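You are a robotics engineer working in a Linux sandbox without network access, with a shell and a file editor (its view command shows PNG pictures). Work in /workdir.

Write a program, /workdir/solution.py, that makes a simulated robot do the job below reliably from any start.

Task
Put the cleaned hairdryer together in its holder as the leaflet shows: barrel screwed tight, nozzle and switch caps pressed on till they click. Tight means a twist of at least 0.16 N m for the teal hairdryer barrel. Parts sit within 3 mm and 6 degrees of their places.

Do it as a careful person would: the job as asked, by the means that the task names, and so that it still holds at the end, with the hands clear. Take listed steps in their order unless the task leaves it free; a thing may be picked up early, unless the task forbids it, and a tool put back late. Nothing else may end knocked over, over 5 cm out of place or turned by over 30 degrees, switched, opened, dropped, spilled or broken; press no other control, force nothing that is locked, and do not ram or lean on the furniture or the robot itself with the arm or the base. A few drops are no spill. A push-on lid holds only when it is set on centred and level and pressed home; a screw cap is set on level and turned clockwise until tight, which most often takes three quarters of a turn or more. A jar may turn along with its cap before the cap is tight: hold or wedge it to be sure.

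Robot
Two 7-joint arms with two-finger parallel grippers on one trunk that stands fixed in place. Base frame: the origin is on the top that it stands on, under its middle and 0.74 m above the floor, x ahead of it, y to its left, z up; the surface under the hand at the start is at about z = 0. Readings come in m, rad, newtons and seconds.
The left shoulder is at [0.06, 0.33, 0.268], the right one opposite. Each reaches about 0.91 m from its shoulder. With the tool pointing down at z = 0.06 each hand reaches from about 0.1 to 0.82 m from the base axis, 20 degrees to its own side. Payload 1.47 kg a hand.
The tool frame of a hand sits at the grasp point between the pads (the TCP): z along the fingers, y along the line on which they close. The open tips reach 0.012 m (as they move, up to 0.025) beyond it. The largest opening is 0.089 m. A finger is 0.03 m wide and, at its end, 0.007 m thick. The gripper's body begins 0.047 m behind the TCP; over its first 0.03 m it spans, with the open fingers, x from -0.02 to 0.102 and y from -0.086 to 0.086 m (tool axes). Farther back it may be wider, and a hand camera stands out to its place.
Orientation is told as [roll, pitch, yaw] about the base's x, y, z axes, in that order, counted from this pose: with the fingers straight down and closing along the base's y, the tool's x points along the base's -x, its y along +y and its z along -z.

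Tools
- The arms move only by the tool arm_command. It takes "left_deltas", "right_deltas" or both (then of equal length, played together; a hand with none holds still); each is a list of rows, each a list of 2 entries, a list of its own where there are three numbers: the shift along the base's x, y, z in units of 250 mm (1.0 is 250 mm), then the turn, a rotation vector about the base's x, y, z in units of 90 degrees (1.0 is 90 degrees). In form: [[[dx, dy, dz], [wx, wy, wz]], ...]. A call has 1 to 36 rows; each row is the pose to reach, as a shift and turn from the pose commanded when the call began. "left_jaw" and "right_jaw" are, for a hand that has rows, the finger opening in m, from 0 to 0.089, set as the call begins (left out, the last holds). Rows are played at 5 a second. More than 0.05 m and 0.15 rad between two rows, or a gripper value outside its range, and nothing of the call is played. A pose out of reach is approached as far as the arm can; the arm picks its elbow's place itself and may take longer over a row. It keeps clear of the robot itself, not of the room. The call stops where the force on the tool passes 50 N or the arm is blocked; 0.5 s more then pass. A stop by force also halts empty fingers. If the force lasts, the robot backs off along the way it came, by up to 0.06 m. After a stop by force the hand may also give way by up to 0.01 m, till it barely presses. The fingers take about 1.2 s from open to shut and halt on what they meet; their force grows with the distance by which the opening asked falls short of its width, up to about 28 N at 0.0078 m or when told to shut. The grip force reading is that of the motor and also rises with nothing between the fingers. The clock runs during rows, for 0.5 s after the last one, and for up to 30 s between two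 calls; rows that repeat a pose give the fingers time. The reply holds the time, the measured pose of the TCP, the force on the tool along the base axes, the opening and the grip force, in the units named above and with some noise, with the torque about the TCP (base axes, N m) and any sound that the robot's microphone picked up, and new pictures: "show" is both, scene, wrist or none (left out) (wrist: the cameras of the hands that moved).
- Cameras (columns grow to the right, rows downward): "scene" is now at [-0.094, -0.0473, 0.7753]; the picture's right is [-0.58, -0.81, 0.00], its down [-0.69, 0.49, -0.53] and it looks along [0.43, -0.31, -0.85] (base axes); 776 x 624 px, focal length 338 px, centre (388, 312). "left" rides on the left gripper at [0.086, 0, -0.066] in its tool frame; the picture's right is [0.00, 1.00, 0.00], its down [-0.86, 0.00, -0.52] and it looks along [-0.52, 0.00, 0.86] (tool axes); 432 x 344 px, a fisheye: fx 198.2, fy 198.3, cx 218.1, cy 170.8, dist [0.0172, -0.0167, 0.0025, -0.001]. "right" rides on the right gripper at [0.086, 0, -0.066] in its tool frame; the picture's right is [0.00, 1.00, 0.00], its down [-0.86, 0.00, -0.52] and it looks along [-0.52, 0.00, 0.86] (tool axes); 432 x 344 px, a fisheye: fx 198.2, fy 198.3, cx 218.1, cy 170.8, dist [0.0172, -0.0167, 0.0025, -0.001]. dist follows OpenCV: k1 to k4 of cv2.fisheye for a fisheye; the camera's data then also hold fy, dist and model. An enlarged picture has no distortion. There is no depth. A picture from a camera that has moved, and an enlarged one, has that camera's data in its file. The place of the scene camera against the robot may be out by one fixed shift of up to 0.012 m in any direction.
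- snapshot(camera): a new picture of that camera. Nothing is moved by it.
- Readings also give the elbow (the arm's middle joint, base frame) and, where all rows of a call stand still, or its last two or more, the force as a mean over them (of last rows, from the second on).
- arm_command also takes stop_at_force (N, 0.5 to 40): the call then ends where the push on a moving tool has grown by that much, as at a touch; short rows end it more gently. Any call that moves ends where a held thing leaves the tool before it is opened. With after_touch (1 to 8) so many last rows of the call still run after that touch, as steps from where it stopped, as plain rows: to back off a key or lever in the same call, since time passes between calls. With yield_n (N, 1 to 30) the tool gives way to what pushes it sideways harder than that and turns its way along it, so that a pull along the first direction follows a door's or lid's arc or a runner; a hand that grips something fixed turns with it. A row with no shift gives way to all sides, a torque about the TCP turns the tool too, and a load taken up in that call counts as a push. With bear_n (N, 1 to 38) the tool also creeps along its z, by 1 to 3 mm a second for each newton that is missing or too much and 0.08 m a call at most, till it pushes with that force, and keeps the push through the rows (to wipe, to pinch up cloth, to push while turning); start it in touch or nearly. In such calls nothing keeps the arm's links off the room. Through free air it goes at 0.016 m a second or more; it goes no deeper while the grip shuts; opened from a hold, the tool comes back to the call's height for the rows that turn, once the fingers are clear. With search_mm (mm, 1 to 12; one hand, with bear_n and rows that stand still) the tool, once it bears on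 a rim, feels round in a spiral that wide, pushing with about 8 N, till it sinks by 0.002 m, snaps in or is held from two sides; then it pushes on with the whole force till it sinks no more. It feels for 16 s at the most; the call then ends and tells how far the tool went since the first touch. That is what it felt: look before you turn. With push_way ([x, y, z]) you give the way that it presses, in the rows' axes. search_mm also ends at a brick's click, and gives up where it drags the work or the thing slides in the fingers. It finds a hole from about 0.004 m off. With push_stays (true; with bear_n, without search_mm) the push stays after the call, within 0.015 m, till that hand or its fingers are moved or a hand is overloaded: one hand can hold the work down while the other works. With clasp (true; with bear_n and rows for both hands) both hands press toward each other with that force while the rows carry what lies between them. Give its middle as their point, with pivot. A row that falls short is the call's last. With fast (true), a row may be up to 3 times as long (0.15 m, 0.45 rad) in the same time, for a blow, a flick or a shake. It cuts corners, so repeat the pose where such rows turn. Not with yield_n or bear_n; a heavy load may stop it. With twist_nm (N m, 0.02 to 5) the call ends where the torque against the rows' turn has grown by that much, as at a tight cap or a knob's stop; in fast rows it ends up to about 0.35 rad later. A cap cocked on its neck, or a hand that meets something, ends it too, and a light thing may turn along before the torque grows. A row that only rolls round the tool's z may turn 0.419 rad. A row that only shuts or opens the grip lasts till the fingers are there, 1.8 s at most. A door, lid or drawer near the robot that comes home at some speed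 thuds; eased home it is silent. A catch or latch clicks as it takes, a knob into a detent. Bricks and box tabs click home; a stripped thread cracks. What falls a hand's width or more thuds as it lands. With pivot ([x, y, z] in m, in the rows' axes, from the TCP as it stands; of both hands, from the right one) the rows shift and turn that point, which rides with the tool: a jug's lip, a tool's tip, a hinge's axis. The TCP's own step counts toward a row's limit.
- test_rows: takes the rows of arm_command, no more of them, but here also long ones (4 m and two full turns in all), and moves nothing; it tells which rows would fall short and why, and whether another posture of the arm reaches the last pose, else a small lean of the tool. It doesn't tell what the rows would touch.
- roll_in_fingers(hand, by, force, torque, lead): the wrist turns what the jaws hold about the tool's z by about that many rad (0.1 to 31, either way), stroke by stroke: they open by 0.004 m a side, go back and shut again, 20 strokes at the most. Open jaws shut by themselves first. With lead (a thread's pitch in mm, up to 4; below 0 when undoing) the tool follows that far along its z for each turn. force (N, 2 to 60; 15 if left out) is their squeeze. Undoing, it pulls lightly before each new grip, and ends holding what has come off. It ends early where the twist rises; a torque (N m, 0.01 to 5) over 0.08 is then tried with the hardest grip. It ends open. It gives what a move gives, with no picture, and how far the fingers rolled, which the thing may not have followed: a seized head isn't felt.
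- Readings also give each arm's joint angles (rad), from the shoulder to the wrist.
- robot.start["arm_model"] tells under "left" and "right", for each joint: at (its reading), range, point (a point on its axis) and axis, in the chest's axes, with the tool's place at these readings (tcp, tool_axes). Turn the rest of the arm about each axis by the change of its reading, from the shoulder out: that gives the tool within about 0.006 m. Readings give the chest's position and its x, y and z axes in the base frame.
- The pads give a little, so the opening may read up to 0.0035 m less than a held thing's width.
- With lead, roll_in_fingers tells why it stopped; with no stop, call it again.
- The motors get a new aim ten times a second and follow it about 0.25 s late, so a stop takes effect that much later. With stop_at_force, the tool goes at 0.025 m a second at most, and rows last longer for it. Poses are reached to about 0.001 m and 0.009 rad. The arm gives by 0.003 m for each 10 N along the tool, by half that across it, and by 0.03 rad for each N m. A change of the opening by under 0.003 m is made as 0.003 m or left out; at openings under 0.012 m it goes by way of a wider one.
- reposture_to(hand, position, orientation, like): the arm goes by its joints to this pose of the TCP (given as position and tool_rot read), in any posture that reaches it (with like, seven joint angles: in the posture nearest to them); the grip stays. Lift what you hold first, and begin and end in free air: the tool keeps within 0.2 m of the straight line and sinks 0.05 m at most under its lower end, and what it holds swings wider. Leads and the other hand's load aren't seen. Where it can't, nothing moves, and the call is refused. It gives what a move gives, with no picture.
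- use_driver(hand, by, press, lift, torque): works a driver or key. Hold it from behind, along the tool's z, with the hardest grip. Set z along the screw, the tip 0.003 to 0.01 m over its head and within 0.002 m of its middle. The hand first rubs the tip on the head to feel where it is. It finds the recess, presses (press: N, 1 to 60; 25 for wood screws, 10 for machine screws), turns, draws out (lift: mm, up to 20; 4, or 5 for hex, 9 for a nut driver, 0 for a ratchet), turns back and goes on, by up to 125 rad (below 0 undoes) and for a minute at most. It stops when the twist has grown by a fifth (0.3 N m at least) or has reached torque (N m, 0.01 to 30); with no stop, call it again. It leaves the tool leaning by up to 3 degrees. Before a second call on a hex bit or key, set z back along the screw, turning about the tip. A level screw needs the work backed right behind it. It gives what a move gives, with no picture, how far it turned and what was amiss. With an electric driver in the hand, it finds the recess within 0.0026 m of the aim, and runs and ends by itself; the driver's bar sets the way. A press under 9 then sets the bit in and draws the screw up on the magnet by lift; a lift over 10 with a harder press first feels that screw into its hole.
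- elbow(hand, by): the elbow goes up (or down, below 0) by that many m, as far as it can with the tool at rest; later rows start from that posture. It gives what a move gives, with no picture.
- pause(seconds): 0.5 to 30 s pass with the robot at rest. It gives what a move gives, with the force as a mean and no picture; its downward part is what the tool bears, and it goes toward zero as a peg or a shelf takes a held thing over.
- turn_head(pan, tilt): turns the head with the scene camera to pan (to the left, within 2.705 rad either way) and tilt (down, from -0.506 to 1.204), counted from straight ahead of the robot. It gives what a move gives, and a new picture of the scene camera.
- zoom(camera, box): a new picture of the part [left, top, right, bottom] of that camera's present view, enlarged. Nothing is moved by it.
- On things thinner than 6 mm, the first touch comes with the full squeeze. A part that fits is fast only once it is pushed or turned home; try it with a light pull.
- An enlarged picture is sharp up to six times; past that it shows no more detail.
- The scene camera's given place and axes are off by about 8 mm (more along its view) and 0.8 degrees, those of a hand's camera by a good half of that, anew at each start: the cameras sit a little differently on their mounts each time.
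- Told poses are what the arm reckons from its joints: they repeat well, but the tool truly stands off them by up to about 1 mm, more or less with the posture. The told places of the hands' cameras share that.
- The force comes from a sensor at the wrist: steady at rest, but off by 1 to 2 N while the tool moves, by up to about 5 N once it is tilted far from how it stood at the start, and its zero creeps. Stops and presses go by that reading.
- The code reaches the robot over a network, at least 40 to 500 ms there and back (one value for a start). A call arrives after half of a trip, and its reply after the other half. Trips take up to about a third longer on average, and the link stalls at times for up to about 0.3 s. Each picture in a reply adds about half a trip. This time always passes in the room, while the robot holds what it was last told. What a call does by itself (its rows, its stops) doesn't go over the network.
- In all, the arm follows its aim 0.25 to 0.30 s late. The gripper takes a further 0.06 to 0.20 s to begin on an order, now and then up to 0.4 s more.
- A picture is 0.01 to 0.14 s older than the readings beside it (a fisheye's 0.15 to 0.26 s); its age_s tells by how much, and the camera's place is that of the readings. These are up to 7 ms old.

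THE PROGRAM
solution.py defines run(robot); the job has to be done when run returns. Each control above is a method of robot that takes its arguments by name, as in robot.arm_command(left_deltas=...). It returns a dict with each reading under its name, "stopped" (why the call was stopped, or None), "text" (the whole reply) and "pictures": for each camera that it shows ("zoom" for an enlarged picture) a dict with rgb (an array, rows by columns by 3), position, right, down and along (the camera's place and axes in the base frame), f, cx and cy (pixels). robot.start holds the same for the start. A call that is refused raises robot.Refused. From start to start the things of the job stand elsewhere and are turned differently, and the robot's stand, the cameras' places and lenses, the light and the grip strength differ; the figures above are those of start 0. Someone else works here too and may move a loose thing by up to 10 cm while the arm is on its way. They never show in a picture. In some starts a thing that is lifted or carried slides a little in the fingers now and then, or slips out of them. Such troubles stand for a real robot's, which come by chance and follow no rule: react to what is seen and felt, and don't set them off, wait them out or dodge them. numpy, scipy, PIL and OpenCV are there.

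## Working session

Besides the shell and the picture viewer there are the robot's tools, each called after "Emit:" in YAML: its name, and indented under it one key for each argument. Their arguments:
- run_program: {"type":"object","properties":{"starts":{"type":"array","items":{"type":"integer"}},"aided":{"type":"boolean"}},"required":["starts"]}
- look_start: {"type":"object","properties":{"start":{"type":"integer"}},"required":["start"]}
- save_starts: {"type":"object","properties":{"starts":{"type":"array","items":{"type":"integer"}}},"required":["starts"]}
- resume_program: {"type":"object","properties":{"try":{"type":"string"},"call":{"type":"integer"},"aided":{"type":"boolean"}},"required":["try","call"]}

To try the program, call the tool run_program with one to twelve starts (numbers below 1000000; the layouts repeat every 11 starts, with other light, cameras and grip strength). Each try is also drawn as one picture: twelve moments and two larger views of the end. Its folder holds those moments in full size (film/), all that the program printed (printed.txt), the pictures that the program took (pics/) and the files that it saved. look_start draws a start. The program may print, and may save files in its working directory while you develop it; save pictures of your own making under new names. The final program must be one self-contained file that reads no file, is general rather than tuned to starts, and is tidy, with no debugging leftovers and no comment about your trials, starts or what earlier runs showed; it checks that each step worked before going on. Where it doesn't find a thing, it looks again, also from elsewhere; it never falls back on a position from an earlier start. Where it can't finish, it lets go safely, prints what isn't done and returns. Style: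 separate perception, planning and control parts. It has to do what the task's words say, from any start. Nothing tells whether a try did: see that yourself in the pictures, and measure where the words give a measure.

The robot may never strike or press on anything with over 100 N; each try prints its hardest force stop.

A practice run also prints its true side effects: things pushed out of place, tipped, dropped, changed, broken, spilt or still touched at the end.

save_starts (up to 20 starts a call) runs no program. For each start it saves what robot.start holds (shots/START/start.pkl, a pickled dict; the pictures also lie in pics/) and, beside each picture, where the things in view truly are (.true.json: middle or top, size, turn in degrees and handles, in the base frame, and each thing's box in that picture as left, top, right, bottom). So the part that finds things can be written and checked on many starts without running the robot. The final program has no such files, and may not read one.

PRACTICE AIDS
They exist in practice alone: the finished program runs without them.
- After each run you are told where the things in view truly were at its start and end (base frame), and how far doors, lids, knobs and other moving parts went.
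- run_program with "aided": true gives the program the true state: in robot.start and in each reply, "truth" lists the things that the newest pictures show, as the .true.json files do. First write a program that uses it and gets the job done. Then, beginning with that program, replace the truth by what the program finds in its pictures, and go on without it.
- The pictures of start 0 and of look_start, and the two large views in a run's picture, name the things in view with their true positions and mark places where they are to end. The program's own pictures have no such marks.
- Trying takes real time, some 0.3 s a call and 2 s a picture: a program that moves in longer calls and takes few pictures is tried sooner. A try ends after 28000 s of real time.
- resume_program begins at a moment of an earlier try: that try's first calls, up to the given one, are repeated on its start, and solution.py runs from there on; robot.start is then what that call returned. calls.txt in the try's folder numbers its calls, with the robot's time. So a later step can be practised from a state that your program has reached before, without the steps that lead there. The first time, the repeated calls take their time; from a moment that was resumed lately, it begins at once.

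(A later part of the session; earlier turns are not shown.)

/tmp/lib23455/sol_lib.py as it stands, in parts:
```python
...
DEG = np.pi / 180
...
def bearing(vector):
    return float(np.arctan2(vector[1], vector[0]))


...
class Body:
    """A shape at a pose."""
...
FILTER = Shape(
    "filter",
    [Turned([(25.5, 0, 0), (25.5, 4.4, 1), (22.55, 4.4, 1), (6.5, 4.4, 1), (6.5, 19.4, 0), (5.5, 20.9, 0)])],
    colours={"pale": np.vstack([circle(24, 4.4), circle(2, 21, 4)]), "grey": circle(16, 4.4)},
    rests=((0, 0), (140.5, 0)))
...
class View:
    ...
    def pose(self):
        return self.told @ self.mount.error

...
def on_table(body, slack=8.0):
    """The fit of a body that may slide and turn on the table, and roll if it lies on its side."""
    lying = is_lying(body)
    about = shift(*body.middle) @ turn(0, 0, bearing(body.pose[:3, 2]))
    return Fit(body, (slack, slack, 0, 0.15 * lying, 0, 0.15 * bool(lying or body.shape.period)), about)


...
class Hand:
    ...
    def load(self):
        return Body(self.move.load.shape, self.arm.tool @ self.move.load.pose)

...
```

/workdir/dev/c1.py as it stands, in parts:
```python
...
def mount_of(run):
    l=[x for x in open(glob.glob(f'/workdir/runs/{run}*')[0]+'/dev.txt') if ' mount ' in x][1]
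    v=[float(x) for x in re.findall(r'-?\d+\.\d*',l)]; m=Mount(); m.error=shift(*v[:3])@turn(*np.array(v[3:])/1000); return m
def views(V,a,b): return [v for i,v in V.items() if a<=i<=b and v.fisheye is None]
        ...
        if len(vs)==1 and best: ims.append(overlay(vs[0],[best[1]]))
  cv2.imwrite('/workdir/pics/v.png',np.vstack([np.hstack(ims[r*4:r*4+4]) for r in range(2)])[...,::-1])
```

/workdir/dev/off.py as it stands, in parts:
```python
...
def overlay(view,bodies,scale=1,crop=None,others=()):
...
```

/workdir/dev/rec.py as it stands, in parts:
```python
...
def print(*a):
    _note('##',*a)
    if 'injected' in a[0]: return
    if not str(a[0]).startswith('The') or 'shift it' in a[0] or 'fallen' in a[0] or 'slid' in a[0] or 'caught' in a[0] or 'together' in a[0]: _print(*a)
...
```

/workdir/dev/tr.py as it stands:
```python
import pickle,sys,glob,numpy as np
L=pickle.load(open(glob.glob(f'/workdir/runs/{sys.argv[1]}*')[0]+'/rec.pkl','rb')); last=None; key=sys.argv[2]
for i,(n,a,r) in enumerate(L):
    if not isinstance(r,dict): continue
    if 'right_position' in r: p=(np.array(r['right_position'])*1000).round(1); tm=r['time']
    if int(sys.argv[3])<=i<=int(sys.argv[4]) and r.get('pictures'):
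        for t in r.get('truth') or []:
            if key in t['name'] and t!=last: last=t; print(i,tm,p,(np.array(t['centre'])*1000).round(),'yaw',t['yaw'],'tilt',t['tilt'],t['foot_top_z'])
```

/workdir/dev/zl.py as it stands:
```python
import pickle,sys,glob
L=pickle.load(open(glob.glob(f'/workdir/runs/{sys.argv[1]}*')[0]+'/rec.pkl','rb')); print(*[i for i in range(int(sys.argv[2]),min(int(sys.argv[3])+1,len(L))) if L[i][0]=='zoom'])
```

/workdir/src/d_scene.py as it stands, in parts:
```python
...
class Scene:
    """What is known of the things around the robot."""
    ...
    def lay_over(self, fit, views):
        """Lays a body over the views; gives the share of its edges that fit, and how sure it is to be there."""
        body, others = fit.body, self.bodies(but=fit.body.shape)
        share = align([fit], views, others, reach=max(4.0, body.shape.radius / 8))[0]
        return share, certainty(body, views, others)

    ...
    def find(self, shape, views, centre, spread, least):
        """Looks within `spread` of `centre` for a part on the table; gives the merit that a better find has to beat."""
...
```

Emit:
run_program:
  starts: [52,53,54,55,56,57]
  aided: true

```text
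start 52: the program ran to its end; ended at 966 s after 444 calls; force stops 0; side effects: none; picture: runs/030_start52/film.png
truly, at the start (base frame, m): teal hairdryer housing middle [0.365, -0.074, 0.027], turned 169.0 degrees; white lint filter middle [0.432, -0.288, 0.011], turned -9.0 degrees; hairdryer fan motor middle [0.219, -0.043, 0.033], turned -88.0 degrees; copper heater coil middle [0.45, 0.046, 0.034], turned -176.0 degrees; beige mica sleeve middle [0.326, -0.46, 0.046], turned -130.0 degrees; steel front grille middle [0.43, -0.188, 0.008], turned -10.0 degrees; teal hairdryer barrel middle [0.35, -0.546, 0.028], turned 82.0 degrees; black hairdryer nozzle middle [0.175, -0.523, 0.031], turned 136.0 degrees; red switch cap middle [0.198, -0.201, 0.007], turned -117.0 degrees; blue switch cap middle [0.138, -0.243, 0.007], turned 86.0 degrees; desk bell middle [0.7, 0.1, 0.428], turned 90.0 degrees; empty tissue box middle [0.71, -0.25, 0.441], turned 94.0 degrees; pink gift box lid flap middle [0.315, 0.073, 0.002], turned to 0.0 degrees (shut 90.0, open 0.0); pink gift box left lid wing middle [0.421, 0.171, 0.002], turned to 0.0 degrees (shut 90.0, open 0.0); leaflet middle [0.591, -0.274, 0.133], turned -91.0 degrees; pink gift box lid middle [0.315, 0.174, 0.002], turned to 0.0 degrees (shut 90.0, open 0.0)
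truly, at the end (base frame, m): teal hairdryer housing middle [0.336, -0.302, 0.039], turned -90.0 degrees; white lint filter middle [0.335, -0.241, 0.026], turned -39.0 degrees; hairdryer fan motor middle [0.336, -0.241, 0.053], turned -133.0 degrees; copper heater coil middle [0.335, -0.241, 0.106], turned 151.0 degrees; beige mica sleeve middle [0.335, -0.241, 0.095], turned -85.0 degrees; steel front grille middle [0.43, -0.188, 0.008], turned -10.0 degrees; teal hairdryer barrel middle [0.35, -0.546, 0.028], turned 82.0 degrees; black hairdryer nozzle middle [0.175, -0.523, 0.031], turned 136.0 degrees; red switch cap middle [0.198, -0.201, 0.007], turned -117.0 degrees; blue switch cap middle [0.138, -0.243, 0.007], turned 86.0 degrees; pink gift box right front ear middle [0.199, 0.504, 0.002], turned to -0.0 degrees (shut 90.0, open 0.0); pink gift box inner wall middle [0.315, 0.558, 0.002], turned to -0.0 degrees (shut 90.0, open 0.0); pink gift box wall top middle [0.315, 0.531, 0.002], turned to -0.0 degrees (shut 90.0, open 0.0); pink gift box front wall middle [0.315, 0.503, 0.002], turned to -0.0 degrees (shut 90.0, open 0.0); pink gift box right side middle [0.199, 0.392, 0.002], turned to 0.0 degrees (shut 90.0, open 0.0); pink gift box middle [0.315, 0.392, 0.002], turned -180.0 degrees
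truly, parts that move: pink gift box lid flap turns from 90 (shut) to 0 (open) degrees: 0 at the start, 0 to 0 on the way, 0 at the end; pink gift box left lid wing turns from 90 (shut) to 0 (open) degrees: 0 at the start, 0 to 0 on the way, 0 at the end; pink gift box lid turns from 90 (shut) to 0 (open) degrees: 0 at the start, 0 to 0 on the way, 0 at the end; pink gift box right front ear turns from 90 (shut) to 0 (open) degrees: -0 at the start, -0 to -0 on the way, -0 at the end; pink gift box inner wall turns from 90 (shut) to 0 (open) degrees: -0 at the start, -0 to -0 on the way, -0 at the end; pink gift box wall top turns from 90 (shut) to 0 (open) degrees: -0 at the start, -0 to -0 on the way, -0 at the end; pink gift box front wall turns from 90 (shut) to 0 (open) degrees: -0 at the start, -0 to -0 on the way, -0 at the end; pink gift box right side turns from 90 (shut) to 0 (open) degrees: 0 at the start, 0 to 0 on the way, 0 at the end
150 filter drop 335,-242,91 > 335,-242,26,0
The filter has fallen into its place.
228 coil drop 305,-119,55 > 310,-130,34,0
442 barrel  > None TRUTH 350,-546,28,96
Stopped: the barrel is nowhere to be seen.
Not done: barrel, grille, nozzle, red cap, blue cap.
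cpu 220 s, calls 444

start 53: the program ran to its end; ended at 1173 s after 566 calls; force stops 0; side effects: none; picture: runs/030_start53/film.png
truly, at the start (base frame, m): teal hairdryer housing middle [0.183, -0.619, 0.027], turned -85.0 degrees; white lint filter middle [0.137, -0.431, 0.011], turned 72.0 degrees; hairdryer fan motor middle [0.203, -0.24, 0.033], turned 45.0 degrees; copper heater coil middle [0.379, -0.282, 0.034], turned 129.0 degrees; beige mica sleeve middle [0.029, -0.565, 0.046], turned 37.0 degrees; steel front grille middle [0.245, -0.33, 0.008], turned -133.0 degrees; teal hairdryer barrel middle [0.218, -0.793, 0.028], turned 147.0 degrees; black hairdryer nozzle middle [0.368, -0.73, 0.031], turned 97.0 degrees; red switch cap middle [0.081, -0.157, 0.007], turned 118.0 degrees; blue switch cap middle [0.394, -0.45, 0.007], turned 89.0 degrees; pink gift box left lid wing middle [0.371, -0.029, 0.002], turned to 0.0 degrees (shut 90.0, open 0.0); pink gift box left back ear middle [0.381, 0.081, 0.002], turned to 0.0 degrees (shut 90.0, open 0.0); desk bell middle [0.65, -0.1, 0.428], turned 90.0 degrees; leaflet middle [0.542, 0.19, 0.133], turned -90.0 degrees; pink gift box lid middle [0.265, -0.026, 0.002], turned to 0.0 degrees (shut 90.0, open 0.0); desk bell button middle [0.65, -0.1, 0.463], slid to -0.0 (shut 0.0, open 0.006)
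truly, at the end (base frame, m): teal hairdryer housing middle [0.286, -0.501, 0.039], turned -90.0 degrees; hairdryer fan motor middle [0.286, -0.44, 0.053], turned 113.0 degrees; copper heater coil middle [0.286, -0.44, 0.106], turned 92.0 degrees; beige mica sleeve middle [0.285, -0.44, 0.095], turned 98.0 degrees; steel front grille middle [0.245, -0.33, 0.008], turned -133.0 degrees; teal hairdryer barrel middle [0.408, -0.339, 0.057], turned 76.0 degrees; black hairdryer nozzle middle [0.368, -0.73, 0.031], turned 97.0 degrees; red switch cap middle [0.081, -0.157, 0.007], turned 118.0 degrees; blue switch cap middle [0.394, -0.45, 0.007], turned 89.0 degrees; pink gift box inner wall middle [0.265, 0.358, 0.002], turned to -0.0 degrees (shut 90.0, open 0.0); pink gift box wall top middle [0.265, 0.331, 0.002], turned to -0.0 degrees (shut 90.0, open 0.0); pink gift box right front ear middle [0.149, 0.304, 0.002], turned to -0.0 degrees (shut 90.0, open 0.0); pink gift box front wall middle [0.265, 0.303, 0.002], turned to -0.0 degrees (shut 90.0, open 0.0)
truly, parts that move: pink gift box left lid wing turns from 90 (shut) to 0 (open) degrees: 0 at the start, 0 to 0 on the way, 0 at the end; pink gift box left back ear turns from 90 (shut) to 0 (open) degrees: 0 at the start, 0 to 0 on the way, 0 at the end; pink gift box lid turns from 90 (shut) to 0 (open) degrees: 0 at the start, 0 to 0 on the way, 0 at the end; desk bell button slides from 0 (shut) to 6 (open) mm: -0 at the start, -0 to -0 on the way, -0 at the end; pink gift box inner wall turns from 90 (shut) to 0 (open) degrees: -0 at the start, -0 to -0 on the way, -0 at the end; pink gift box wall top turns from 90 (shut) to 0 (open) degrees: -0 at the start, -0 to -0 on the way, -0 at the end; pink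 gift box right front ear turns from 90 (shut) to 0 (open) degrees: -0 at the start, -0 to -0 on the way, -0 at the end; pink gift box front wall turns from 90 (shut) to 0 (open) degrees: -0 at the start, -0 to -0 on the way, -0 at the end
101 housing drop 213,-593,76 > 189,-583,27,0
Setback: the filter is not where it was.
153 filter  > 154,-494,11,1
192 filter drop 209,-546,52 > 204,-545,10,0
258 motor drop 311,-232,103 > 217,-201,23,109
375 coil drop 286,-440,136 > 286,-439,106,0
The coil has fallen into its place.
564 barrel drop 352,-342,145 > None TRUTH 408,-339,57,55
Stopped: the barrel is nowhere to be seen.
Not done: barrel, grille, nozzle, red cap, blue cap.
cpu 285 s, calls 566

start 54: the program ran to its end; ended at 832 s after 375 calls; force stops 0; side effects: none; picture: runs/030_start54/film.png
truly, at the start (base frame, m): teal hairdryer housing middle [0.224, -0.232, 0.027], turned -80.0 degrees; white lint filter middle [0.406, 0.014, 0.011], turned -175.0 degrees; hairdryer fan motor middle [0.171, -0.013, 0.033], turned -169.0 degrees; copper heater coil middle [0.432, -0.296, 0.034], turned -178.0 degrees; beige mica sleeve middle [0.389, -0.089, 0.046], turned 168.0 degrees; steel front grille middle [0.357, -0.408, 0.008], turned -48.0 degrees; teal hairdryer barrel middle [0.398, -0.53, 0.028], turned -39.0 degrees; black hairdryer nozzle middle [0.207, -0.528, 0.031], turned -77.0 degrees; red switch cap middle [0.127, -0.244, 0.007], turned -15.0 degrees; blue switch cap middle [0.262, -0.445, 0.007], turned -172.0 degrees; leaflet middle [0.592, -0.22, 0.133], turned -90.0 degrees; pink gift box lid flap middle [0.315, 0.123, 0.002], turned to 0.0 degrees (shut 90.0, open 0.0); snake plant middle [0.7, -0.57, 0.575], turned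 90.0 degrees; empty tissue box middle [0.71, -0.2, 0.441], turned 94.0 degrees; pink gift box left lid wing middle [0.421, 0.221, 0.002], turned to 0.0 degrees (shut 90.0, open 0.0); pink gift box lid middle [0.315, 0.224, 0.002], turned to 0.0 degrees (shut 90.0, open 0.0)
truly, at the end (base frame, m): teal hairdryer housing middle [0.335, -0.251, 0.039], turned -91.0 degrees; white lint filter middle [0.336, -0.189, 0.026], turned 156.0 degrees; hairdryer fan motor middle [0.335, -0.19, 0.053], turned 146.0 degrees; copper heater coil middle [0.457, -0.216, 0.019], turned 19.0 degrees; beige mica sleeve middle [0.389, -0.089, 0.046], turned 168.0 degrees; steel front grille middle [0.357, -0.408, 0.008], turned -48.0 degrees; teal hairdryer barrel middle [0.398, -0.53, 0.028], turned -39.0 degrees; black hairdryer nozzle middle [0.207, -0.528, 0.031], turned -77.0 degrees; red switch cap middle [0.127, -0.244, 0.007], turned -15.0 degrees; blue switch cap middle [0.262, -0.445, 0.007], turned -172.0 degrees; pink gift box right front ear middle [0.199, 0.554, 0.002], turned to -0.0 degrees (shut 90.0, open 0.0); pink gift box right side middle [0.199, 0.442, 0.002], turned to 0.0 degrees (shut 90.0, open 0.0); pink gift box wall top middle [0.315, 0.581, 0.002], turned to -0.0 degrees (shut 90.0, open 0.0); pink gift box inner wall middle [0.315, 0.608, 0.002], turned to -0.0 degrees (shut 90.0, open 0.0); pink gift box front wall middle [0.315, 0.553, 0.002], turned to -0.0 degrees (shut 90.0, open 0.0); pink gift box middle [0.315, 0.442, 0.002], turned -180.0 degrees
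truly, parts that move: pink gift box lid flap turns from 90 (shut) to 0 (open) degrees: 0 at the start, 0 to 0 on the way, 0 at the end; pink gift box left lid wing turns from 90 (shut) to 0 (open) degrees: 0 at the start, 0 to 0 on the way, 0 at the end; pink gift box lid turns from 90 (shut) to 0 (open) degrees: 0 at the start, 0 to 0 on the way, 0 at the end; pink gift box right front ear turns from 90 (shut) to 0 (open) degrees: -0 at the start, -0 to -0 on the way, -0 at the end; pink gift box right side turns from 90 (shut) to 0 (open) degrees: 0 at the start, 0 to 0 on the way, 0 at the end; pink gift box wall top turns from 90 (shut) to 0 (open) degrees: -0 at the start, -0 to -0 on the way, -0 at the end; pink gift box inner wall turns from 90 (shut) to 0 (open) degrees: -0 at the start, -0 to -0 on the way, -0 at the end; pink gift box front wall turns from 90 (shut) to 0 (open) degrees: -0 at the start, -0 to -0 on the way, -0 at the end
118 housing drop 331,-253,72 > 335,-251,39,0
The housing has fallen into its place.
373 coil drop 366,-242,133 > None TRUTH 457,-216,19,90
Stopped: the coil is nowhere to be seen.
Not done: coil, sleeve, barrel, grille, nozzle, red cap, blue cap.
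cpu 357 s, calls 375

start 55: the program ran to its end; ended at 430 s after 225 calls; force stops 0; side effects: none; picture: runs/030_start55/film.png
truly, at the start (base frame, m): teal hairdryer housing middle [0.176, -0.325, 0.027], turned -98.0 degrees; white lint filter middle [0.18, -0.168, 0.011], turned 49.0 degrees; hairdryer fan motor middle [0.345, -0.118, 0.033], turned -163.0 degrees; copper heater coil middle [0.453, -0.355, 0.034], turned -171.0 degrees; beige mica sleeve middle [0.411, -0.547, 0.046], turned -21.0 degrees; steel front grille middle [0.427, -0.431, 0.008], turned 95.0 degrees; teal hairdryer barrel middle [0.274, -0.56, 0.028], turned -47.0 degrees; black hairdryer nozzle middle [0.142, -0.588, 0.031], turned 167.0 degrees; red switch cap middle [0.255, -0.193, 0.007], turned 127.0 degrees; blue switch cap middle [0.084, -0.427, 0.007], turned 148.0 degrees; pink gift box lid flap middle [0.315, 0.023, 0.002], turned to 0.0 degrees (shut 90.0, open 0.0); pink gift box left lid wing middle [0.421, 0.121, 0.002], turned to 0.0 degrees (shut 90.0, open 0.0); pink gift box lid middle [0.315, 0.124, 0.002], turned to 0.0 degrees (shut 90.0, open 0.0); empty tissue box middle [0.71, -0.3, 0.441], turned 94.0 degrees; leaflet middle [0.592, -0.32, 0.133], turned -90.0 degrees; pink gift box right lid wing middle [0.209, 0.121, 0.002], turned to 0.0 degrees (shut 90.0, open 0.0)
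truly, at the end (base frame, m): teal hairdryer housing middle [0.259, -0.181, 0.02], turned -20.0 degrees; white lint filter middle [0.165, -0.181, 0.011], turned 51.0 degrees; hairdryer fan motor middle [0.345, -0.118, 0.033], turned -163.0 degrees; copper heater coil middle [0.453, -0.355, 0.034], turned -171.0 degrees; beige mica sleeve middle [0.411, -0.547, 0.046], turned -21.0 degrees; steel front grille middle [0.427, -0.431, 0.008], turned 95.0 degrees; teal hairdryer barrel middle [0.274, -0.56, 0.028], turned -47.0 degrees; black hairdryer nozzle middle [0.142, -0.588, 0.031], turned 167.0 degrees; red switch cap middle [0.255, -0.193, 0.007], turned 127.0 degrees; blue switch cap middle [0.084, -0.427, 0.007], turned 148.0 degrees; pink gift box right front ear middle [0.199, 0.454, 0.002], turned to -0.0 degrees (shut 90.0, open 0.0); pink gift box inner wall middle [0.315, 0.508, 0.002], turned to -0.0 degrees (shut 90.0, open 0.0); pink gift box wall top middle [0.315, 0.481, 0.002], turned to -0.0 degrees (shut 90.0, open 0.0); pink gift box front wall middle [0.315, 0.453, 0.002], turned to -0.0 degrees (shut 90.0, open 0.0); pink gift box right side middle [0.199, 0.342, 0.002], turned to 0.0 degrees (shut 90.0, open 0.0)
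truly, parts that move: pink gift box lid flap turns from 90 (shut) to 0 (open) degrees: 0 at the start, 0 to 0 on the way, 0 at the end; pink gift box left lid wing turns from 90 (shut) to 0 (open) degrees: 0 at the start, 0 to 0 on the way, 0 at the end; pink gift box lid turns from 90 (shut) to 0 (open) degrees: 0 at the start, 0 to 0 on the way, 0 at the end; pink gift box right lid wing turns from 90 (shut) to 0 (open) degrees: 0 at the start, 0 to 0 on the way, 0 at the end; pink gift box right front ear turns from 90 (shut) to 0 (open) degrees: -0 at the start, -0 to -0 on the way, -0 at the end; pink gift box inner wall turns from 90 (shut) to 0 (open) degrees: -0 at the start, -0 to -0 on the way, -0 at the end; pink gift box wall top turns from 90 (shut) to 0 (open) degrees: -0 at the start, -0 to -0 on the way, -0 at the end; pink gift box front wall turns from 90 (shut) to 0 (open) degrees: -0 at the start, -0 to -0 on the way, -0 at the end
The housing has slid by 9.0 mm and 9 degrees in the fingers.
The housing has caught 10.8 mm too high.
The housing has caught 3.8 mm too high.
The housing has caught 11.5 mm too high.
The housing has caught 3.4 mm too high.
The housing has slid by 8.5 mm and 8 degrees in the fingers.
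The housing has caught 12.8 mm too high.
The housing has caught 7.0 mm too high.
Setback: the housing does not go in.
The housing has slid by 7.8 mm and 11 degrees in the fingers.
223 housing drop 315,-125,125 > None TRUTH 259,-181,20,168
Stopped: the housing is nowhere to be seen.
Not done: housing, filter, motor, coil, sleeve, barrel, grille, nozzle, red cap, blue cap.
cpu 145 s, calls 225

start 56: the program ran to its end; ended at 820 s after 368 calls; force stops 0; side effects: none; picture: runs/030_start56/film.png
truly, at the start (base frame, m): teal hairdryer housing middle [0.184, -0.118, 0.027], turned 84.0 degrees; white lint filter middle [0.183, 0.034, 0.011], turned 46.0 degrees; hairdryer fan motor middle [0.09, 0.05, 0.033], turned -105.0 degrees; copper heater coil middle [0.428, 0.091, 0.034], turned -71.0 degrees; beige mica sleeve middle [0.442, -0.237, 0.046], turned -10.0 degrees; steel front grille middle [0.442, -0.04, 0.008], turned 113.0 degrees; teal hairdryer barrel middle [0.36, -0.339, 0.028], turned 168.0 degrees; black hairdryer nozzle middle [0.242, -0.401, 0.031], turned -59.0 degrees; red switch cap middle [0.274, 0.1, 0.007], turned -94.0 degrees; blue switch cap middle [0.321, 0.15, 0.007], turned 134.0 degrees; leaflet middle [0.586, -0.097, 0.133], turned -90.0 degrees; empty tissue box middle [0.71, -0.1, 0.441], turned 94.0 degrees; pink gift box lid flap middle [0.315, 0.223, 0.002], turned to 0.0 degrees (shut 90.0, open 0.0); desk bell middle [0.7, 0.25, 0.428], turned 90.0 degrees; pink gift box left lid wing middle [0.421, 0.321, 0.002], turned to 0.0 degrees (shut 90.0, open 0.0); pink gift box lid middle [0.315, 0.324, 0.002], turned to 0.0 degrees (shut 90.0, open 0.0)
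truly, at the end (base frame, m): teal hairdryer housing middle [0.335, -0.152, 0.039], turned -90.0 degrees; white lint filter middle [0.334, -0.091, 0.026], turned 4.0 degrees; hairdryer fan motor middle [0.334, -0.09, 0.053], turned -103.0 degrees; copper heater coil middle [0.41, 0.095, 0.019], turned 42.0 degrees; beige mica sleeve middle [0.442, -0.237, 0.046], turned -10.0 degrees; steel front grille middle [0.442, -0.04, 0.008], turned 113.0 degrees; teal hairdryer barrel middle [0.36, -0.339, 0.028], turned 168.0 degrees; black hairdryer nozzle middle [0.242, -0.401, 0.031], turned -59.0 degrees; red switch cap middle [0.274, 0.1, 0.007], turned -94.0 degrees; blue switch cap middle [0.321, 0.15, 0.007], turned 134.0 degrees; pink gift box right side middle [0.199, 0.542, 0.002], turned to 0.0 degrees (shut 90.0, open 0.0); pink gift box middle [0.315, 0.542, 0.002], turned -180.0 degrees; pink gift box right back ear middle [0.199, 0.431, 0.002], turned to 0.0 degrees (shut 90.0, open 0.0); pink gift box back wall middle [0.315, 0.43, 0.002], turned to -0.0 degrees (shut 90.0, open 0.0); pink gift box right lid wing middle [0.209, 0.321, 0.002], turned to 0.0 degrees (shut 90.0, open 0.0); pink gift box left side middle [0.431, 0.542, 0.002], turned to 0.0 degrees (shut 90.0, open 0.0)
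truly, parts that move: pink gift box lid flap turns from 90 (shut) to 0 (open) degrees: 0 at the start, 0 to 0 on the way, 0 at the end; pink gift box left lid wing turns from 90 (shut) to 0 (open) degrees: 0 at the start, 0 to 0 on the way, 0 at the end; pink gift box lid turns from 90 (shut) to 0 (open) degrees: 0 at the start, 0 to 0 on the way, 0 at the end; pink gift box right back ear turns from 90 (shut) to 0 (open) degrees: 0 at the start, 0 to 0 on the way, 0 at the end; pink gift box back wall turns from 90 (shut) to 0 (open) degrees: -0 at the start, -0 to -0 on the way, -0 at the end; pink gift box right lid wing turns from 90 (shut) to 0 (open) degrees: 0 at the start, 0 to 0 on the way, 0 at the end; pink gift box left side turns from 90 (shut) to 0 (open) degrees: 0 at the start, 0 to 0 on the way, 0 at the end; pink gift box left front ear turns from 90 (shut) to 0 (open) degrees: -0 at the start, -0 to -0 on the way, -0 at the end
163 filter drop 336,-90,92 > 335,-92,26,0
The filter has fallen into its place.
211 motor drop 336,-91,112 > 334,-90,53,0
The motor has fallen into its place.
366 coil drop 330,-22,118 > None TRUTH 410,95,19,90
Stopped: the coil is nowhere to be seen.
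Not done: coil, sleeve, barrel, grille, nozzle, red cap, blue cap.
cpu 416 s, calls 368

start 57: the program ran to its end; ended at 932 s after 401 calls; force stops 0; side effects: none; picture: runs/030_start57/film.png
truly, at the start (base frame, m): teal hairdryer housing middle [0.138, -0.192, 0.027], turned 156.0 degrees; white lint filter middle [0.416, -0.086, 0.011], turned 64.0 degrees; hairdryer fan motor middle [0.201, -0.063, 0.033], turned -71.0 degrees; copper heater coil middle [0.43, 0.015, 0.034], turned -116.0 degrees; beige mica sleeve middle [0.377, -0.494, 0.046], turned 55.0 degrees; steel front grille middle [0.428, -0.354, 0.008], turned -32.0 degrees; teal hairdryer barrel middle [0.29, -0.461, 0.053], turned -103.0 degrees; black hairdryer nozzle middle [0.224, -0.35, 0.031], turned 174.0 degrees; red switch cap middle [0.16, 0.061, 0.007], turned 63.0 degrees; blue switch cap middle [0.278, -0.043, 0.007], turned -51.0 degrees; leaflet middle [0.592, -0.22, 0.133], turned -90.0 degrees; empty tissue box middle [0.71, -0.2, 0.441], turned 94.0 degrees; pink gift box lid flap middle [0.315, 0.123, 0.002], turned to 0.0 degrees (shut 90.0, open 0.0); snake plant middle [0.7, -0.57, 0.575], turned 90.0 degrees; pink gift box left lid wing middle [0.421, 0.221, 0.002], turned to 0.0 degrees (shut 90.0, open 0.0); pink gift box lid middle [0.315, 0.224, 0.002], turned to 0.0 degrees (shut 90.0, open 0.0)
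truly, at the end (base frame, m): teal hairdryer housing middle [0.335, -0.251, 0.039], turned -89.0 degrees; white lint filter middle [0.155, -0.686, 0.012], turned -137.0 degrees; hairdryer fan motor middle [0.201, -0.063, 0.033], turned -71.0 degrees; copper heater coil middle [0.43, 0.015, 0.034], turned -116.0 degrees; beige mica sleeve middle [0.377, -0.494, 0.046], turned 55.0 degrees; steel front grille middle [0.428, -0.354, 0.008], turned -32.0 degrees; teal hairdryer barrel middle [0.29, -0.461, 0.053], turned -103.0 degrees; black hairdryer nozzle middle [0.224, -0.35, 0.031], turned 174.0 degrees; red switch cap middle [0.16, 0.061, 0.007], turned 63.0 degrees; blue switch cap middle [0.278, -0.043, 0.007], turned -51.0 degrees; pink gift box right side middle [0.199, 0.442, 0.002], turned to 0.0 degrees (shut 90.0, open 0.0); pink gift box wall top middle [0.315, 0.581, 0.002], turned to -0.0 degrees (shut 90.0, open 0.0); pink gift box inner wall middle [0.315, 0.608, 0.002], turned to -0.0 degrees (shut 90.0, open 0.0); pink gift box front wall middle [0.315, 0.553, 0.002], turned to -0.0 degrees (shut 90.0, open 0.0); pink gift box middle [0.315, 0.442, 0.002], turned -180.0 degrees; pink gift box right back ear middle [0.199, 0.331, 0.002], turned to 0.0 degrees (shut 90.0, open 0.0)
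truly, parts that move: pink gift box lid flap turns from 90 (shut) to 0 (open) degrees: 0 at the start, 0 to 0 on the way, 0 at the end; pink gift box left lid wing turns from 90 (shut) to 0 (open) degrees: 0 at the start, 0 to 0 on the way, 0 at the end; pink gift box lid turns from 90 (shut) to 0 (open) degrees: 0 at the start, 0 to 0 on the way, 0 at the end; pink gift box right side turns from 90 (shut) to 0 (open) degrees: 0 at the start, 0 to 0 on the way, 0 at the end; pink gift box wall top turns from 90 (shut) to 0 (open) degrees: -0 at the start, -0 to -0 on the way, -0 at the end; pink gift box inner wall turns from 90 (shut) to 0 (open) degrees: -0 at the start, -0 to -0 on the way, -0 at the end; pink gift box front wall turns from 90 (shut) to 0 (open) degrees: -0 at the start, -0 to -0 on the way, -0 at the end; pink gift box right back ear turns from 90 (shut) to 0 (open) degrees: 0 at the start, 0 to 0 on the way, 0 at the end
136 filter drop 332,-154,97 > 345,-111,12,140
Setback: the filter is not where it was.
191 filter  > 155,-686,12,140
Setback: the filter is not where it was.
399 filter  > None TRUTH 155,-686,12,141
Stopped: the filter is nowhere to be seen.
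Not done: filter, motor, coil, sleeve, barrel, grille, nozzle, red cap, blue cap.
cpu 448 s, calls 401
```

```bash
cd /workdir; cat dev/lg.sh; grep -n 'barrel' runs/030_start52/dev.txt | cut -c1-150 | head -40
```

```text
#!/bin/bash
# lg.sh RUN [from call] [to call] [grep -v pattern]: short dev log; failed test_rows are only counted
awk -v a=${2:-0} -v b=${3:-99999} '($1+0>=a && $1+0<=b) || $1 !~ /^[0-9]+$/' /workdir/runs/$1*/dev.txt | sed -E "s/.stops so far[^]]*N.,? ?//" | grep -v "cmd {} .*\[\]$" | awk '/^[0-9]+ test:/{n++;next} n{print "   ("n" failed tests)";n=0} {print}' | grep -v "right_jaw': 0.0[1-9]\|stop_at_force': 5\|overview\|^4[0-9] laid" | sed -E "s/\[\"?.?stopped in row/[row/; s/the commanded pose.*//; s/\(right hand\)//; s/  +/ /g; s/the force on the tool changed by as much as was asked/TOUCH/; s/'//g; s/, push_way: \[0, 0, -1\]//; s/\[ /[/g; s/ \]/]/g; s/,//g" | cut -c1-${W:-190} | grep -v "${4:-XXXX}" | head -${N:-70}
15:51 laid barrel 15 [ 350.   -547.04   28.61] tilt 96 share 0.84 c 0.69
16:51 FIND barrel 1.05 True
39:64 laid barrel 6 [ 349.63 -547.26   28.61] tilt 96 share 0.67 c 0.69
40:64 FIND barrel 0.88 False
41:64 laid barrel 6 [ 349.69 -547.2    28.26] tilt 95 share 0.65 c 0.65
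42:64 laid barrel 6 [ 349.69 -547.19   28.26] tilt 95 share 0.65 c 0.65
43:64 laid barrel 6 [ 349.69 -547.18   28.22] tilt 95 share 0.64 c 0.65
44:64 PERCHED barrel False
202:301 FIND barrel 0.70 False
203:301 PERCHED barrel False
204:312 laid barrel 4 [ 336.3  -240.14  117.51] tilt 2 share 0.25 c 0.06
205:312 laid barrel 4 [ 334.11 -259.64  167.68] tilt 87 share 0.24 c 0.06
206:312 laid barrel 4 [ 333.79 -260.47  167.36] tilt 86 share 0.25 c 0.07
207:312 laid barrel 4 [ 333.66 -261.07  166.74] tilt 86 share 0.22 c 0.05
208:312 laid barrel 4 [ 341.89 -253.78  169.04] tilt 98 share 0.19 c 0.11
209:312 laid barrel 4 [ 342.07 -254.86  171.27] tilt 100 share 0.27 c 0.13
210:312 laid barrel 4 [ 341.77 -255.23  172.98] tilt 100 share 0.29 c 0.01
211:312 laid barrel 4 [ 334.26 -226.57  192.43] tilt 153 share 0.21 c nan
212:312 laid barrel 4 [ 333.12 -227.28  191.91] tilt 154 share 0.21 c nan
213:312 laid barrel 4 [ 332.74 -227.91  190.48] tilt 154 share 0.23 c nan
214:312 laid barrel 4 [ 315.6  -255.62  167.61] tilt 101 share 0.15 c 0.01
215:312 laid barrel 4 [ 314.91 -256.53  168.13] tilt 100 share 0.16 c 0.00
216:312 laid barrel 4 [ 314.92 -256.88  168.42] tilt 100 share 0.17 c -0.00
217:312 laid barrel 4 [ 313.34 -230.11  165.98] tilt 105 share 0.17 c nan
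218:312 laid barrel 4 [ 314.56 -228.92  166.62] tilt 104 share 0.20 c nan
219:312 laid barrel 4 [ 314.91 -228.83  166.25] tilt 104 share 0.20 c nan
220:312 laid barrel 4 [ 335.27 -237.58  168.05] tilt 97 share 0.12 c 0.02
221:312 laid barrel 4 [ 335.25 -239.98  169.82] tilt 98 share 0.15 c 0.04
222:312 laid barrel 4 [ 334.99 -240.29  173.07] tilt 102 share 0.15 c nan
223:312 laid barrel 4 [ 350.54 -222.85  164.14] tilt 109 share 0.20 c -0.01
224:312 laid barrel 4 [ 350.52 -223.28  163.76] tilt 109 share 0.20 c -0.01
225:312 laid barrel 4 [ 350.44 -223.32  163.87] tilt 110 share 0.20 c -0.02
226:312 laid barrel 4 [ 344.14 -225.62  182.29] tilt 142 share 0.17 c nan
227:312 laid barrel 4 [ 343.66 -225.65  183.21] tilt 141 share 0.17 c nan
228:312 laid barrel 4 [ 344.   -226.6   184.17] tilt 141 share 0.17 c nan
229:312 laid barrel 4 [ 334.34 -253.53  167.56] tilt 95 share 0.23 c 0.07
230:312 laid barrel 4 [ 334.55 -254.03  168.15] tilt 95 share 0.26 c 0.07
231:312 laid barrel 4 [ 334.77 -254.26  168.71] tilt 95 share 0.25 c 0.07
232:312 laid barrel 4 [ 319.91 -242.09  195.49] tilt 154 share 0.19 c nan
233:312 laid barrel 4 [ 320.14 -241.89  194.8 ] tilt 155 share 0.18 c nan
```

```bash
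cd /workdir; grep 'coil' runs/030_start54/dev.txt | cut -c1-150 | tail -42; echo; grep 'filter' runs/030_start57/dev.txt | grep -v overview | cut -c1-150 | tail -50 | head -36
```

```text
320 FIND coil 0.70 False
320 PERCHED coil False
359 laid coil 15 [ 457.2  -223.56   34.  ] tilt 0 share 0.56 c 0.21
359 laid coil 15 [ 713.09 -468.2    18.2 ] tilt 90 share 0.75 c nan
359 laid coil 15 [ 457.94 -216.6    18.2 ] tilt 90 share 0.82 c 0.55
359 laid coil 15 [ 457.84 -216.56   18.16] tilt 90 share 0.84 c 0.55
359 laid coil 15 [ 709.54 -467.98   18.16] tilt 90 share 0.68 c 0.40
359 laid coil 15 [ 459.5  -220.69   18.16] tilt 90 share 0.64 c 0.27
359 FIND coil 0.80 True
366 laid coil 3 [ 726.28 -465.02   18.2 ] tilt 90 share 0.32 c 0.17
366 laid coil 3 [ 729.86 -465.28   18.16] tilt 90 share 0.29 c 0.19
366 FIND coil 0.88 False
366 laid coil 3 [ 708.82 -464.17   15.92] tilt 88 share 0.32 c 0.10
366 laid coil 3 [ 708.57 -464.26   14.95] tilt 88 share 0.36 c 0.09
366 laid coil 3 [ 709.14 -464.29   14.22] tilt 89 share 0.34 c 0.09
366 PERCHED coil False
366 laid coil 15 [ 457.2  -223.56   34.  ] tilt 0 share 0.56 c 0.21
366 laid coil 15 [ 713.09 -468.2    18.2 ] tilt 90 share 0.75 c nan
366 laid coil 15 [ 457.94 -216.6    18.2 ] tilt 90 share 0.82 c 0.55
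366 laid coil 15 [ 457.84 -216.56   18.16] tilt 90 share 0.84 c 0.55
366 laid coil 15 [ 709.54 -467.98   18.16] tilt 90 share 0.68 c 0.40
366 laid coil 15 [ 459.5  -220.69   18.16] tilt 90 share 0.64 c 0.27
366 FIND coil 0.70 True
373 laid coil 3 [ 724.68 -464.24   18.2 ] tilt 90 share 0.33 c 0.25
373 laid coil 3 [ 724.04 -481.28   18.2 ] tilt 90 share 0.25 c 0.15
373 laid coil 3 [ 721.06 -482.89   18.2 ] tilt 90 share 0.20 c 0.11
373 laid coil 3 [ 719.33 -463.79   18.16] tilt 90 share 0.33 c 0.18
373 FIND coil 0.88 False
373 laid coil 3 [ 709.76 -463.42   16.37] tilt 88 share 0.32 c 0.15
373 laid coil 3 [ 710.18 -463.51   15.75] tilt 88 share 0.33 c 0.15
373 laid coil 3 [ 710.51 -463.55   15.19] tilt 88 share 0.32 c 0.15
373 PERCHED coil False
373 laid coil 15 [ 457.2  -223.56   34.  ] tilt 0 share 0.56 c 0.21
373 laid coil 15 [ 713.09 -468.2    18.2 ] tilt 90 share 0.75 c nan
373 laid coil 15 [ 457.94 -216.6    18.2 ] tilt 90 share 0.82 c 0.55
373 laid coil 15 [ 457.84 -216.56   18.16] tilt 90 share 0.84 c 0.55
373 laid coil 15 [ 709.54 -467.98   18.16] tilt 90 share 0.68 c 0.40
373 laid coil 15 [ 459.5  -220.69   18.16] tilt 90 share 0.64 c 0.27
373 FIND coil 0.70 False
373 LOCATED 373 coil drop 366,-242,133 > None TRUTH 457,-216,19,90
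373 ## Stopped: the coil is nowhere to be seen.
375 ## Not done: coil, sleeve, barrel, grille, nozzle, red cap, blue cap.

354 laid filter 6 [ 432.93 -340.72   38.34] tilt 64 share 0.57 c 0.30
354 laid filter 6 [ 314.66 -287.66   46.09] tilt 107 share 0.63 c 0.26
354 laid filter 6 [ 315.21 -288.37   46.7 ] tilt 107 share 0.59 c 0.24
354 laid filter 6 [ 315.52 -288.51   47.34] tilt 107 share 0.60 c 0.23
354 laid filter 6 [ 313.15 -235.93   49.59] tilt 119 share 0.70 c 0.22
354 laid filter 6 [ 313.56 -235.76   50.59] tilt 119 share 0.71 c 0.22
354 laid filter 6 [ 313.89 -235.7    50.86] tilt 118 share 0.70 c 0.23
354 PERCHED filter (array([ 308.6, -284.1,   33.6]), 103)
361 FIND filter 0.88 False
361 laid filter 3 [ 309.03 -284.53   34.28] tilt 104 share 0.43 c 0.35
361 laid filter 3 [ 309.25 -284.54   34.56] tilt 104 share 0.40 c 0.34
361 laid filter 3 [ 308.94 -284.72   34.21] tilt 105 share 0.40 c 0.31
361 laid filter 3 [ 315.14 -292.41   44.93] tilt 117 share 0.30 c 0.23
361 laid filter 3 [ 315.2  -289.86   44.55] tilt 115 share 0.46 c 0.29
361 laid filter 3 [ 315.49 -288.34   44.85] tilt 113 share 0.51 c 0.30
361 laid filter 3 [ 316.65 -299.41   47.12] tilt 110 share 0.50 c 0.27
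361 laid filter 3 [ 317.12 -299.75   48.01] tilt 111 share 0.49 c 0.26
361 laid filter 3 [ 317.18 -299.73   48.17] tilt 111 share 0.49 c 0.26
361 laid filter 3 [ 307.3  -287.36   31.99] tilt 107 share 0.42 c 0.35
361 laid filter 3 [ 307.54 -287.49   32.16] tilt 107 share 0.41 c 0.33
361 laid filter 3 [ 307.41 -287.41   31.82] tilt 108 share 0.40 c 0.33
361 laid filter 3 [ 316.48 -289.88   47.08] tilt 110 share 0.41 c 0.29
361 laid filter 3 [ 315.88 -289.53   45.62] tilt 111 share 0.51 c 0.28
361 laid filter 3 [ 315.71 -288.19   44.86] tilt 111 share 0.51 c 0.27
361 laid filter 3 [ 295.13 -272.13   34.7 ] tilt 65 share 0.43 c 0.31
361 laid filter 3 [ 294.68 -273.01   33.95] tilt 65 share 0.44 c 0.24
361 laid filter 3 [ 294.71 -273.08   33.9 ] tilt 65 share 0.43 c 0.24
361 laid filter 3 [ 300.02 -283.14   37.46] tilt 70 share 0.29 c 0.24
361 laid filter 3 [ 298.87 -284.7    36.68] tilt 68 share 0.31 c 0.22
361 laid filter 3 [ 298.41 -284.82   35.96] tilt 67 share 0.37 c 0.24
361 laid filter 3 [ 297.04 -270.08   34.86] tilt 70 share 0.34 c 0.29
361 laid filter 3 [ 296.52 -270.15   36.13] tilt 67 share 0.39 c 0.26
361 laid filter 3 [ 296.47 -270.2    36.  ] tilt 67 share 0.38 c 0.26
361 laid filter 3 [ 298.49 -269.69   36.09] tilt 60 share 0.37 c 0.30
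361 laid filter 3 [ 298.42 -269.7    36.01] tilt 60 share 0.35 c 0.29
361 laid filter 3 [ 298.42 -269.7    36.  ] tilt 60 share 0.36 c 0.29
```

```bash
cd /workdir; cat > dev/sm.py <<'E'
# sm.py RUN [from] [to]: log summary; per call and part only the best 'laid' line
import sys,re,glob
d=glob.glob(f'/workdir/runs/{sys.argv[1]}*')[0]; a=int(sys.argv[2]) if len(sys.argv)>2 else 0; b=int(sys.argv[3]) if len(sys.argv)>3 else 1e9
best=None; last=None
def flush():
    global best
    if best: out(best[1]); best=None
def out(l):
    global last
    l=re.sub(r'(\.\d)\d+(?=[ \]])',r'\1',l) if 'share' not in l else re.sub(r'\[([^\]]*)\]',lambda m:'['+' '.join('%.0f'%float(x) for x in m.group(1).split())+']',l)
    l=re.sub(r'\s+',' ',l).replace('array','')[:150]
    if l!=last: print(l)
    last=l
for l in open(d+'/dev.txt'):
    m=re.match(r'(\d+) +(\S+)',l)
    if not m or not a<=int(m.group(1))<=b: continue
    k=m.group(2)
    if k=='laid':
        s,c=re.search(r'share (\S+) c (\S+)',l).groups(); v=float(s)+0.3*min(float(c),0.7) if c!='nan' else 0
        if best and best[2]!=m.group(1): flush()
        if not best or v>best[0]: best=(v,l,m.group(1))
    elif k in('FIND','PERCHED'):
        if best and (k=='FIND' or 'False' not in l): best=(best[0],best[1].strip()+' '+k[0]+('-' if 'False' in l else '+'),best[2]); flush()
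        else: best=None
    elif k in('##','PLAN','LOCATED','INJECT','NUDGE','seated','in','REFUSED'): flush(); out(l)
flush()
E
python3 dev/sm.py 030_start54 165 330 | head -30; echo; python3 dev/sm.py 030_start57 125 260 | head -36
```

```text
175 laid motor 2 [335 -190 53] tilt 0 share 0.90 c 0.67 
175 seated motor True [-0.0 0.0 0.6] tilt 0.1 
175 ## The motor is in its place. 
178 PLAN coil ('[ 432. -297. 60.] h2 l-0 tw-3', '->', '[ 335. -190. 132.] h30 l-0 tw3', True) [-0.0 -0.6 0.4 2.4 0.2 1.3 0.4] 
183 laid coil 1 [433 -297 34] tilt 0 share 0.86 c 0.67 
187 laid coil 1 [432 -296 34] tilt 0 share 0.85 c 0.63 
192 INJECT coil 10 15 [ 366. -242. 133.] 
192 ## Setback: injected. 
205 laid coil 6 [458 -217 18] tilt 90 share 0.85 c 0.55 F+
218 laid coil 6 [458 -217 18] tilt 90 share 0.68 c 0.58 F-
268 laid coil 15 [458 -217 18] tilt 90 share 0.87 c 0.48 F+
281 laid coil 6 [458 -217 18] tilt 89 share 0.71 c 0.58 F-
281 laid coil 15 [458 -217 18] tilt 90 share 0.87 c 0.48 F+
294 laid coil 6 [458 -217 18] tilt 89 share 0.71 c 0.58 F-
294 laid coil 15 [458 -217 18] tilt 90 share 0.87 c 0.48 F+
307 laid coil 6 [458 -217 18] tilt 90 share 0.70 c 0.56 F-
307 laid coil 15 [458 -217 18] tilt 90 share 0.87 c 0.48 F-
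320 laid coil 6 [458 -217 18] tilt 90 share 0.86 c 0.54 F-

125 laid filter 6 [345 -111 12] tilt 140 share 0.82 c 0.67 F+
125 laid filter 6 [345 -111 12] tilt 140 share 0.84 c 0.67 P+
125 seated filter False [10.1 86.1 4.1 ] tilt 140.3 
136 laid housing 4 [334 -251 39] tilt 0 share 0.88 c 0.61 
136 seated housing True [-0.8 0.6 0.3 ] tilt 0.1 
136 LOCATED 136 filter drop 332,-154,97 > 345,-111,12,140 
139 PLAN filter ('[ 345. -105. 33.] h91 l0 tw53', '->', '[ 161. -687. 33.] h0 l-0 tw74', False) [-0.0 -0.6 0.4 2.4 0.2 1.3 2.2] 
144 laid filter 1 [345 -110 12] tilt 140 share 1.00 c 0.64 
148 laid filter 1 [344 -110 12] tilt 140 share 0.67 c 0.58 
153 in hand filter share 0.86 change [-0 0 0] [-0 -1 -0] 
160 PLAN filter ('[ 152. -688. 31.] h180 l35 tw-82', '->', '[ 234. -657. 30.] h30 l-56 tw120', False) [-0.4 -0.7 -0.6 2.3 -0.4 1.3 -0.9] 
165 laid filter 1 [159 -685 12] tilt 140 share 0.29 c 0.16 
165 ## Setback: the filter is not where it was. 
178 laid filter 6 [155 -686 12] tilt 140 share 0.98 c 0.65 F+
191 laid filter 6 [155 -686 12] tilt 140 share 0.82 c 0.66 F+
191 laid filter 6 [155 -686 12] tilt 140 share 0.89 c 0.69 P+
191 seated filter False [-173.6 -493.1 4.5] tilt 140.2 
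191 LOCATED 191 filter > 155,-686,12,140 
194 PLAN filter ('[ 151. -687. 31.] h200 l35 tw-64', '->', '[ 276. -627. 30.] h30 l-55 tw114', False) [-1.0 -0.6 -0.5 2.3 -0.2 1.3 0.2] 
199 laid filter 1 [153 -687 12] tilt 140 share 0.55 c 0.16 
199 ## Setback: the filter is not where it was. 
212 laid filter 6 [155 -686 12] tilt 140 share 0.99 c 0.66 F+
225 laid filter 6 [155 -685 12] tilt 140 share 0.83 c 0.64 F-
```

```bash
cd /workdir/dev; cat > t10.py <<'E'
from c1 import *
run='030_start57'; m=mount_of(run); L,V,T=load(run,m); sc=Scene()
vs=views(V,200,212); sc.find(FILTER,vs,np.array([155,-686,0]),20,0.7); b=sc.loose[FILTER]; print(b.middle,bearing(b.pose[:3,2])/DEG)
ims=[overlay(V[i],[b]) for i in (165,199)]+[overlay(views(V,213,225)[k],[b]) for k in (0,4)]
cv2.imwrite('/workdir/pics/v.png',np.hstack([cv2.resize(i,(400,400)) for i in ims])[...,::-1])
for i in (165,199):
    bb=Body(FILTER,b.pose); print(sc.lay_over(on_table(bb),[V[i]]),bb.middle,bearing(bb.pose[:3,2])/DEG)
E
python3 t10.py; python3 tr.py 030_start57 filter 150 200 | tail -4
```

```text
[ 154.98 -685.81   11.56] -160.1934047916477
(np.float64(0.5550550756568555), 0.14524490655752506) [ 153.52 -685.65   11.56] -159.47440270887088
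(np.float64(0.558108571334742), 0.15513771553009967) [ 153.92 -686.     11.56] -160.06509143481566
150 308.7 [ 345.  -104.5   33.4] [ 345. -110.   12.] yaw -42.0 tilt 141 [-0.019, 0.042]
153 320.2 [ 160.3 -687.5   58.2] [ 155. -688.   36.] yaw -133.0 tilt 141 [0.005, 0.067]
163 340.0 [ 111.5 -687.3  270.1] [ 155. -686.   12.] yaw -137.0 tilt 141 [-0.017, 0.04]
```

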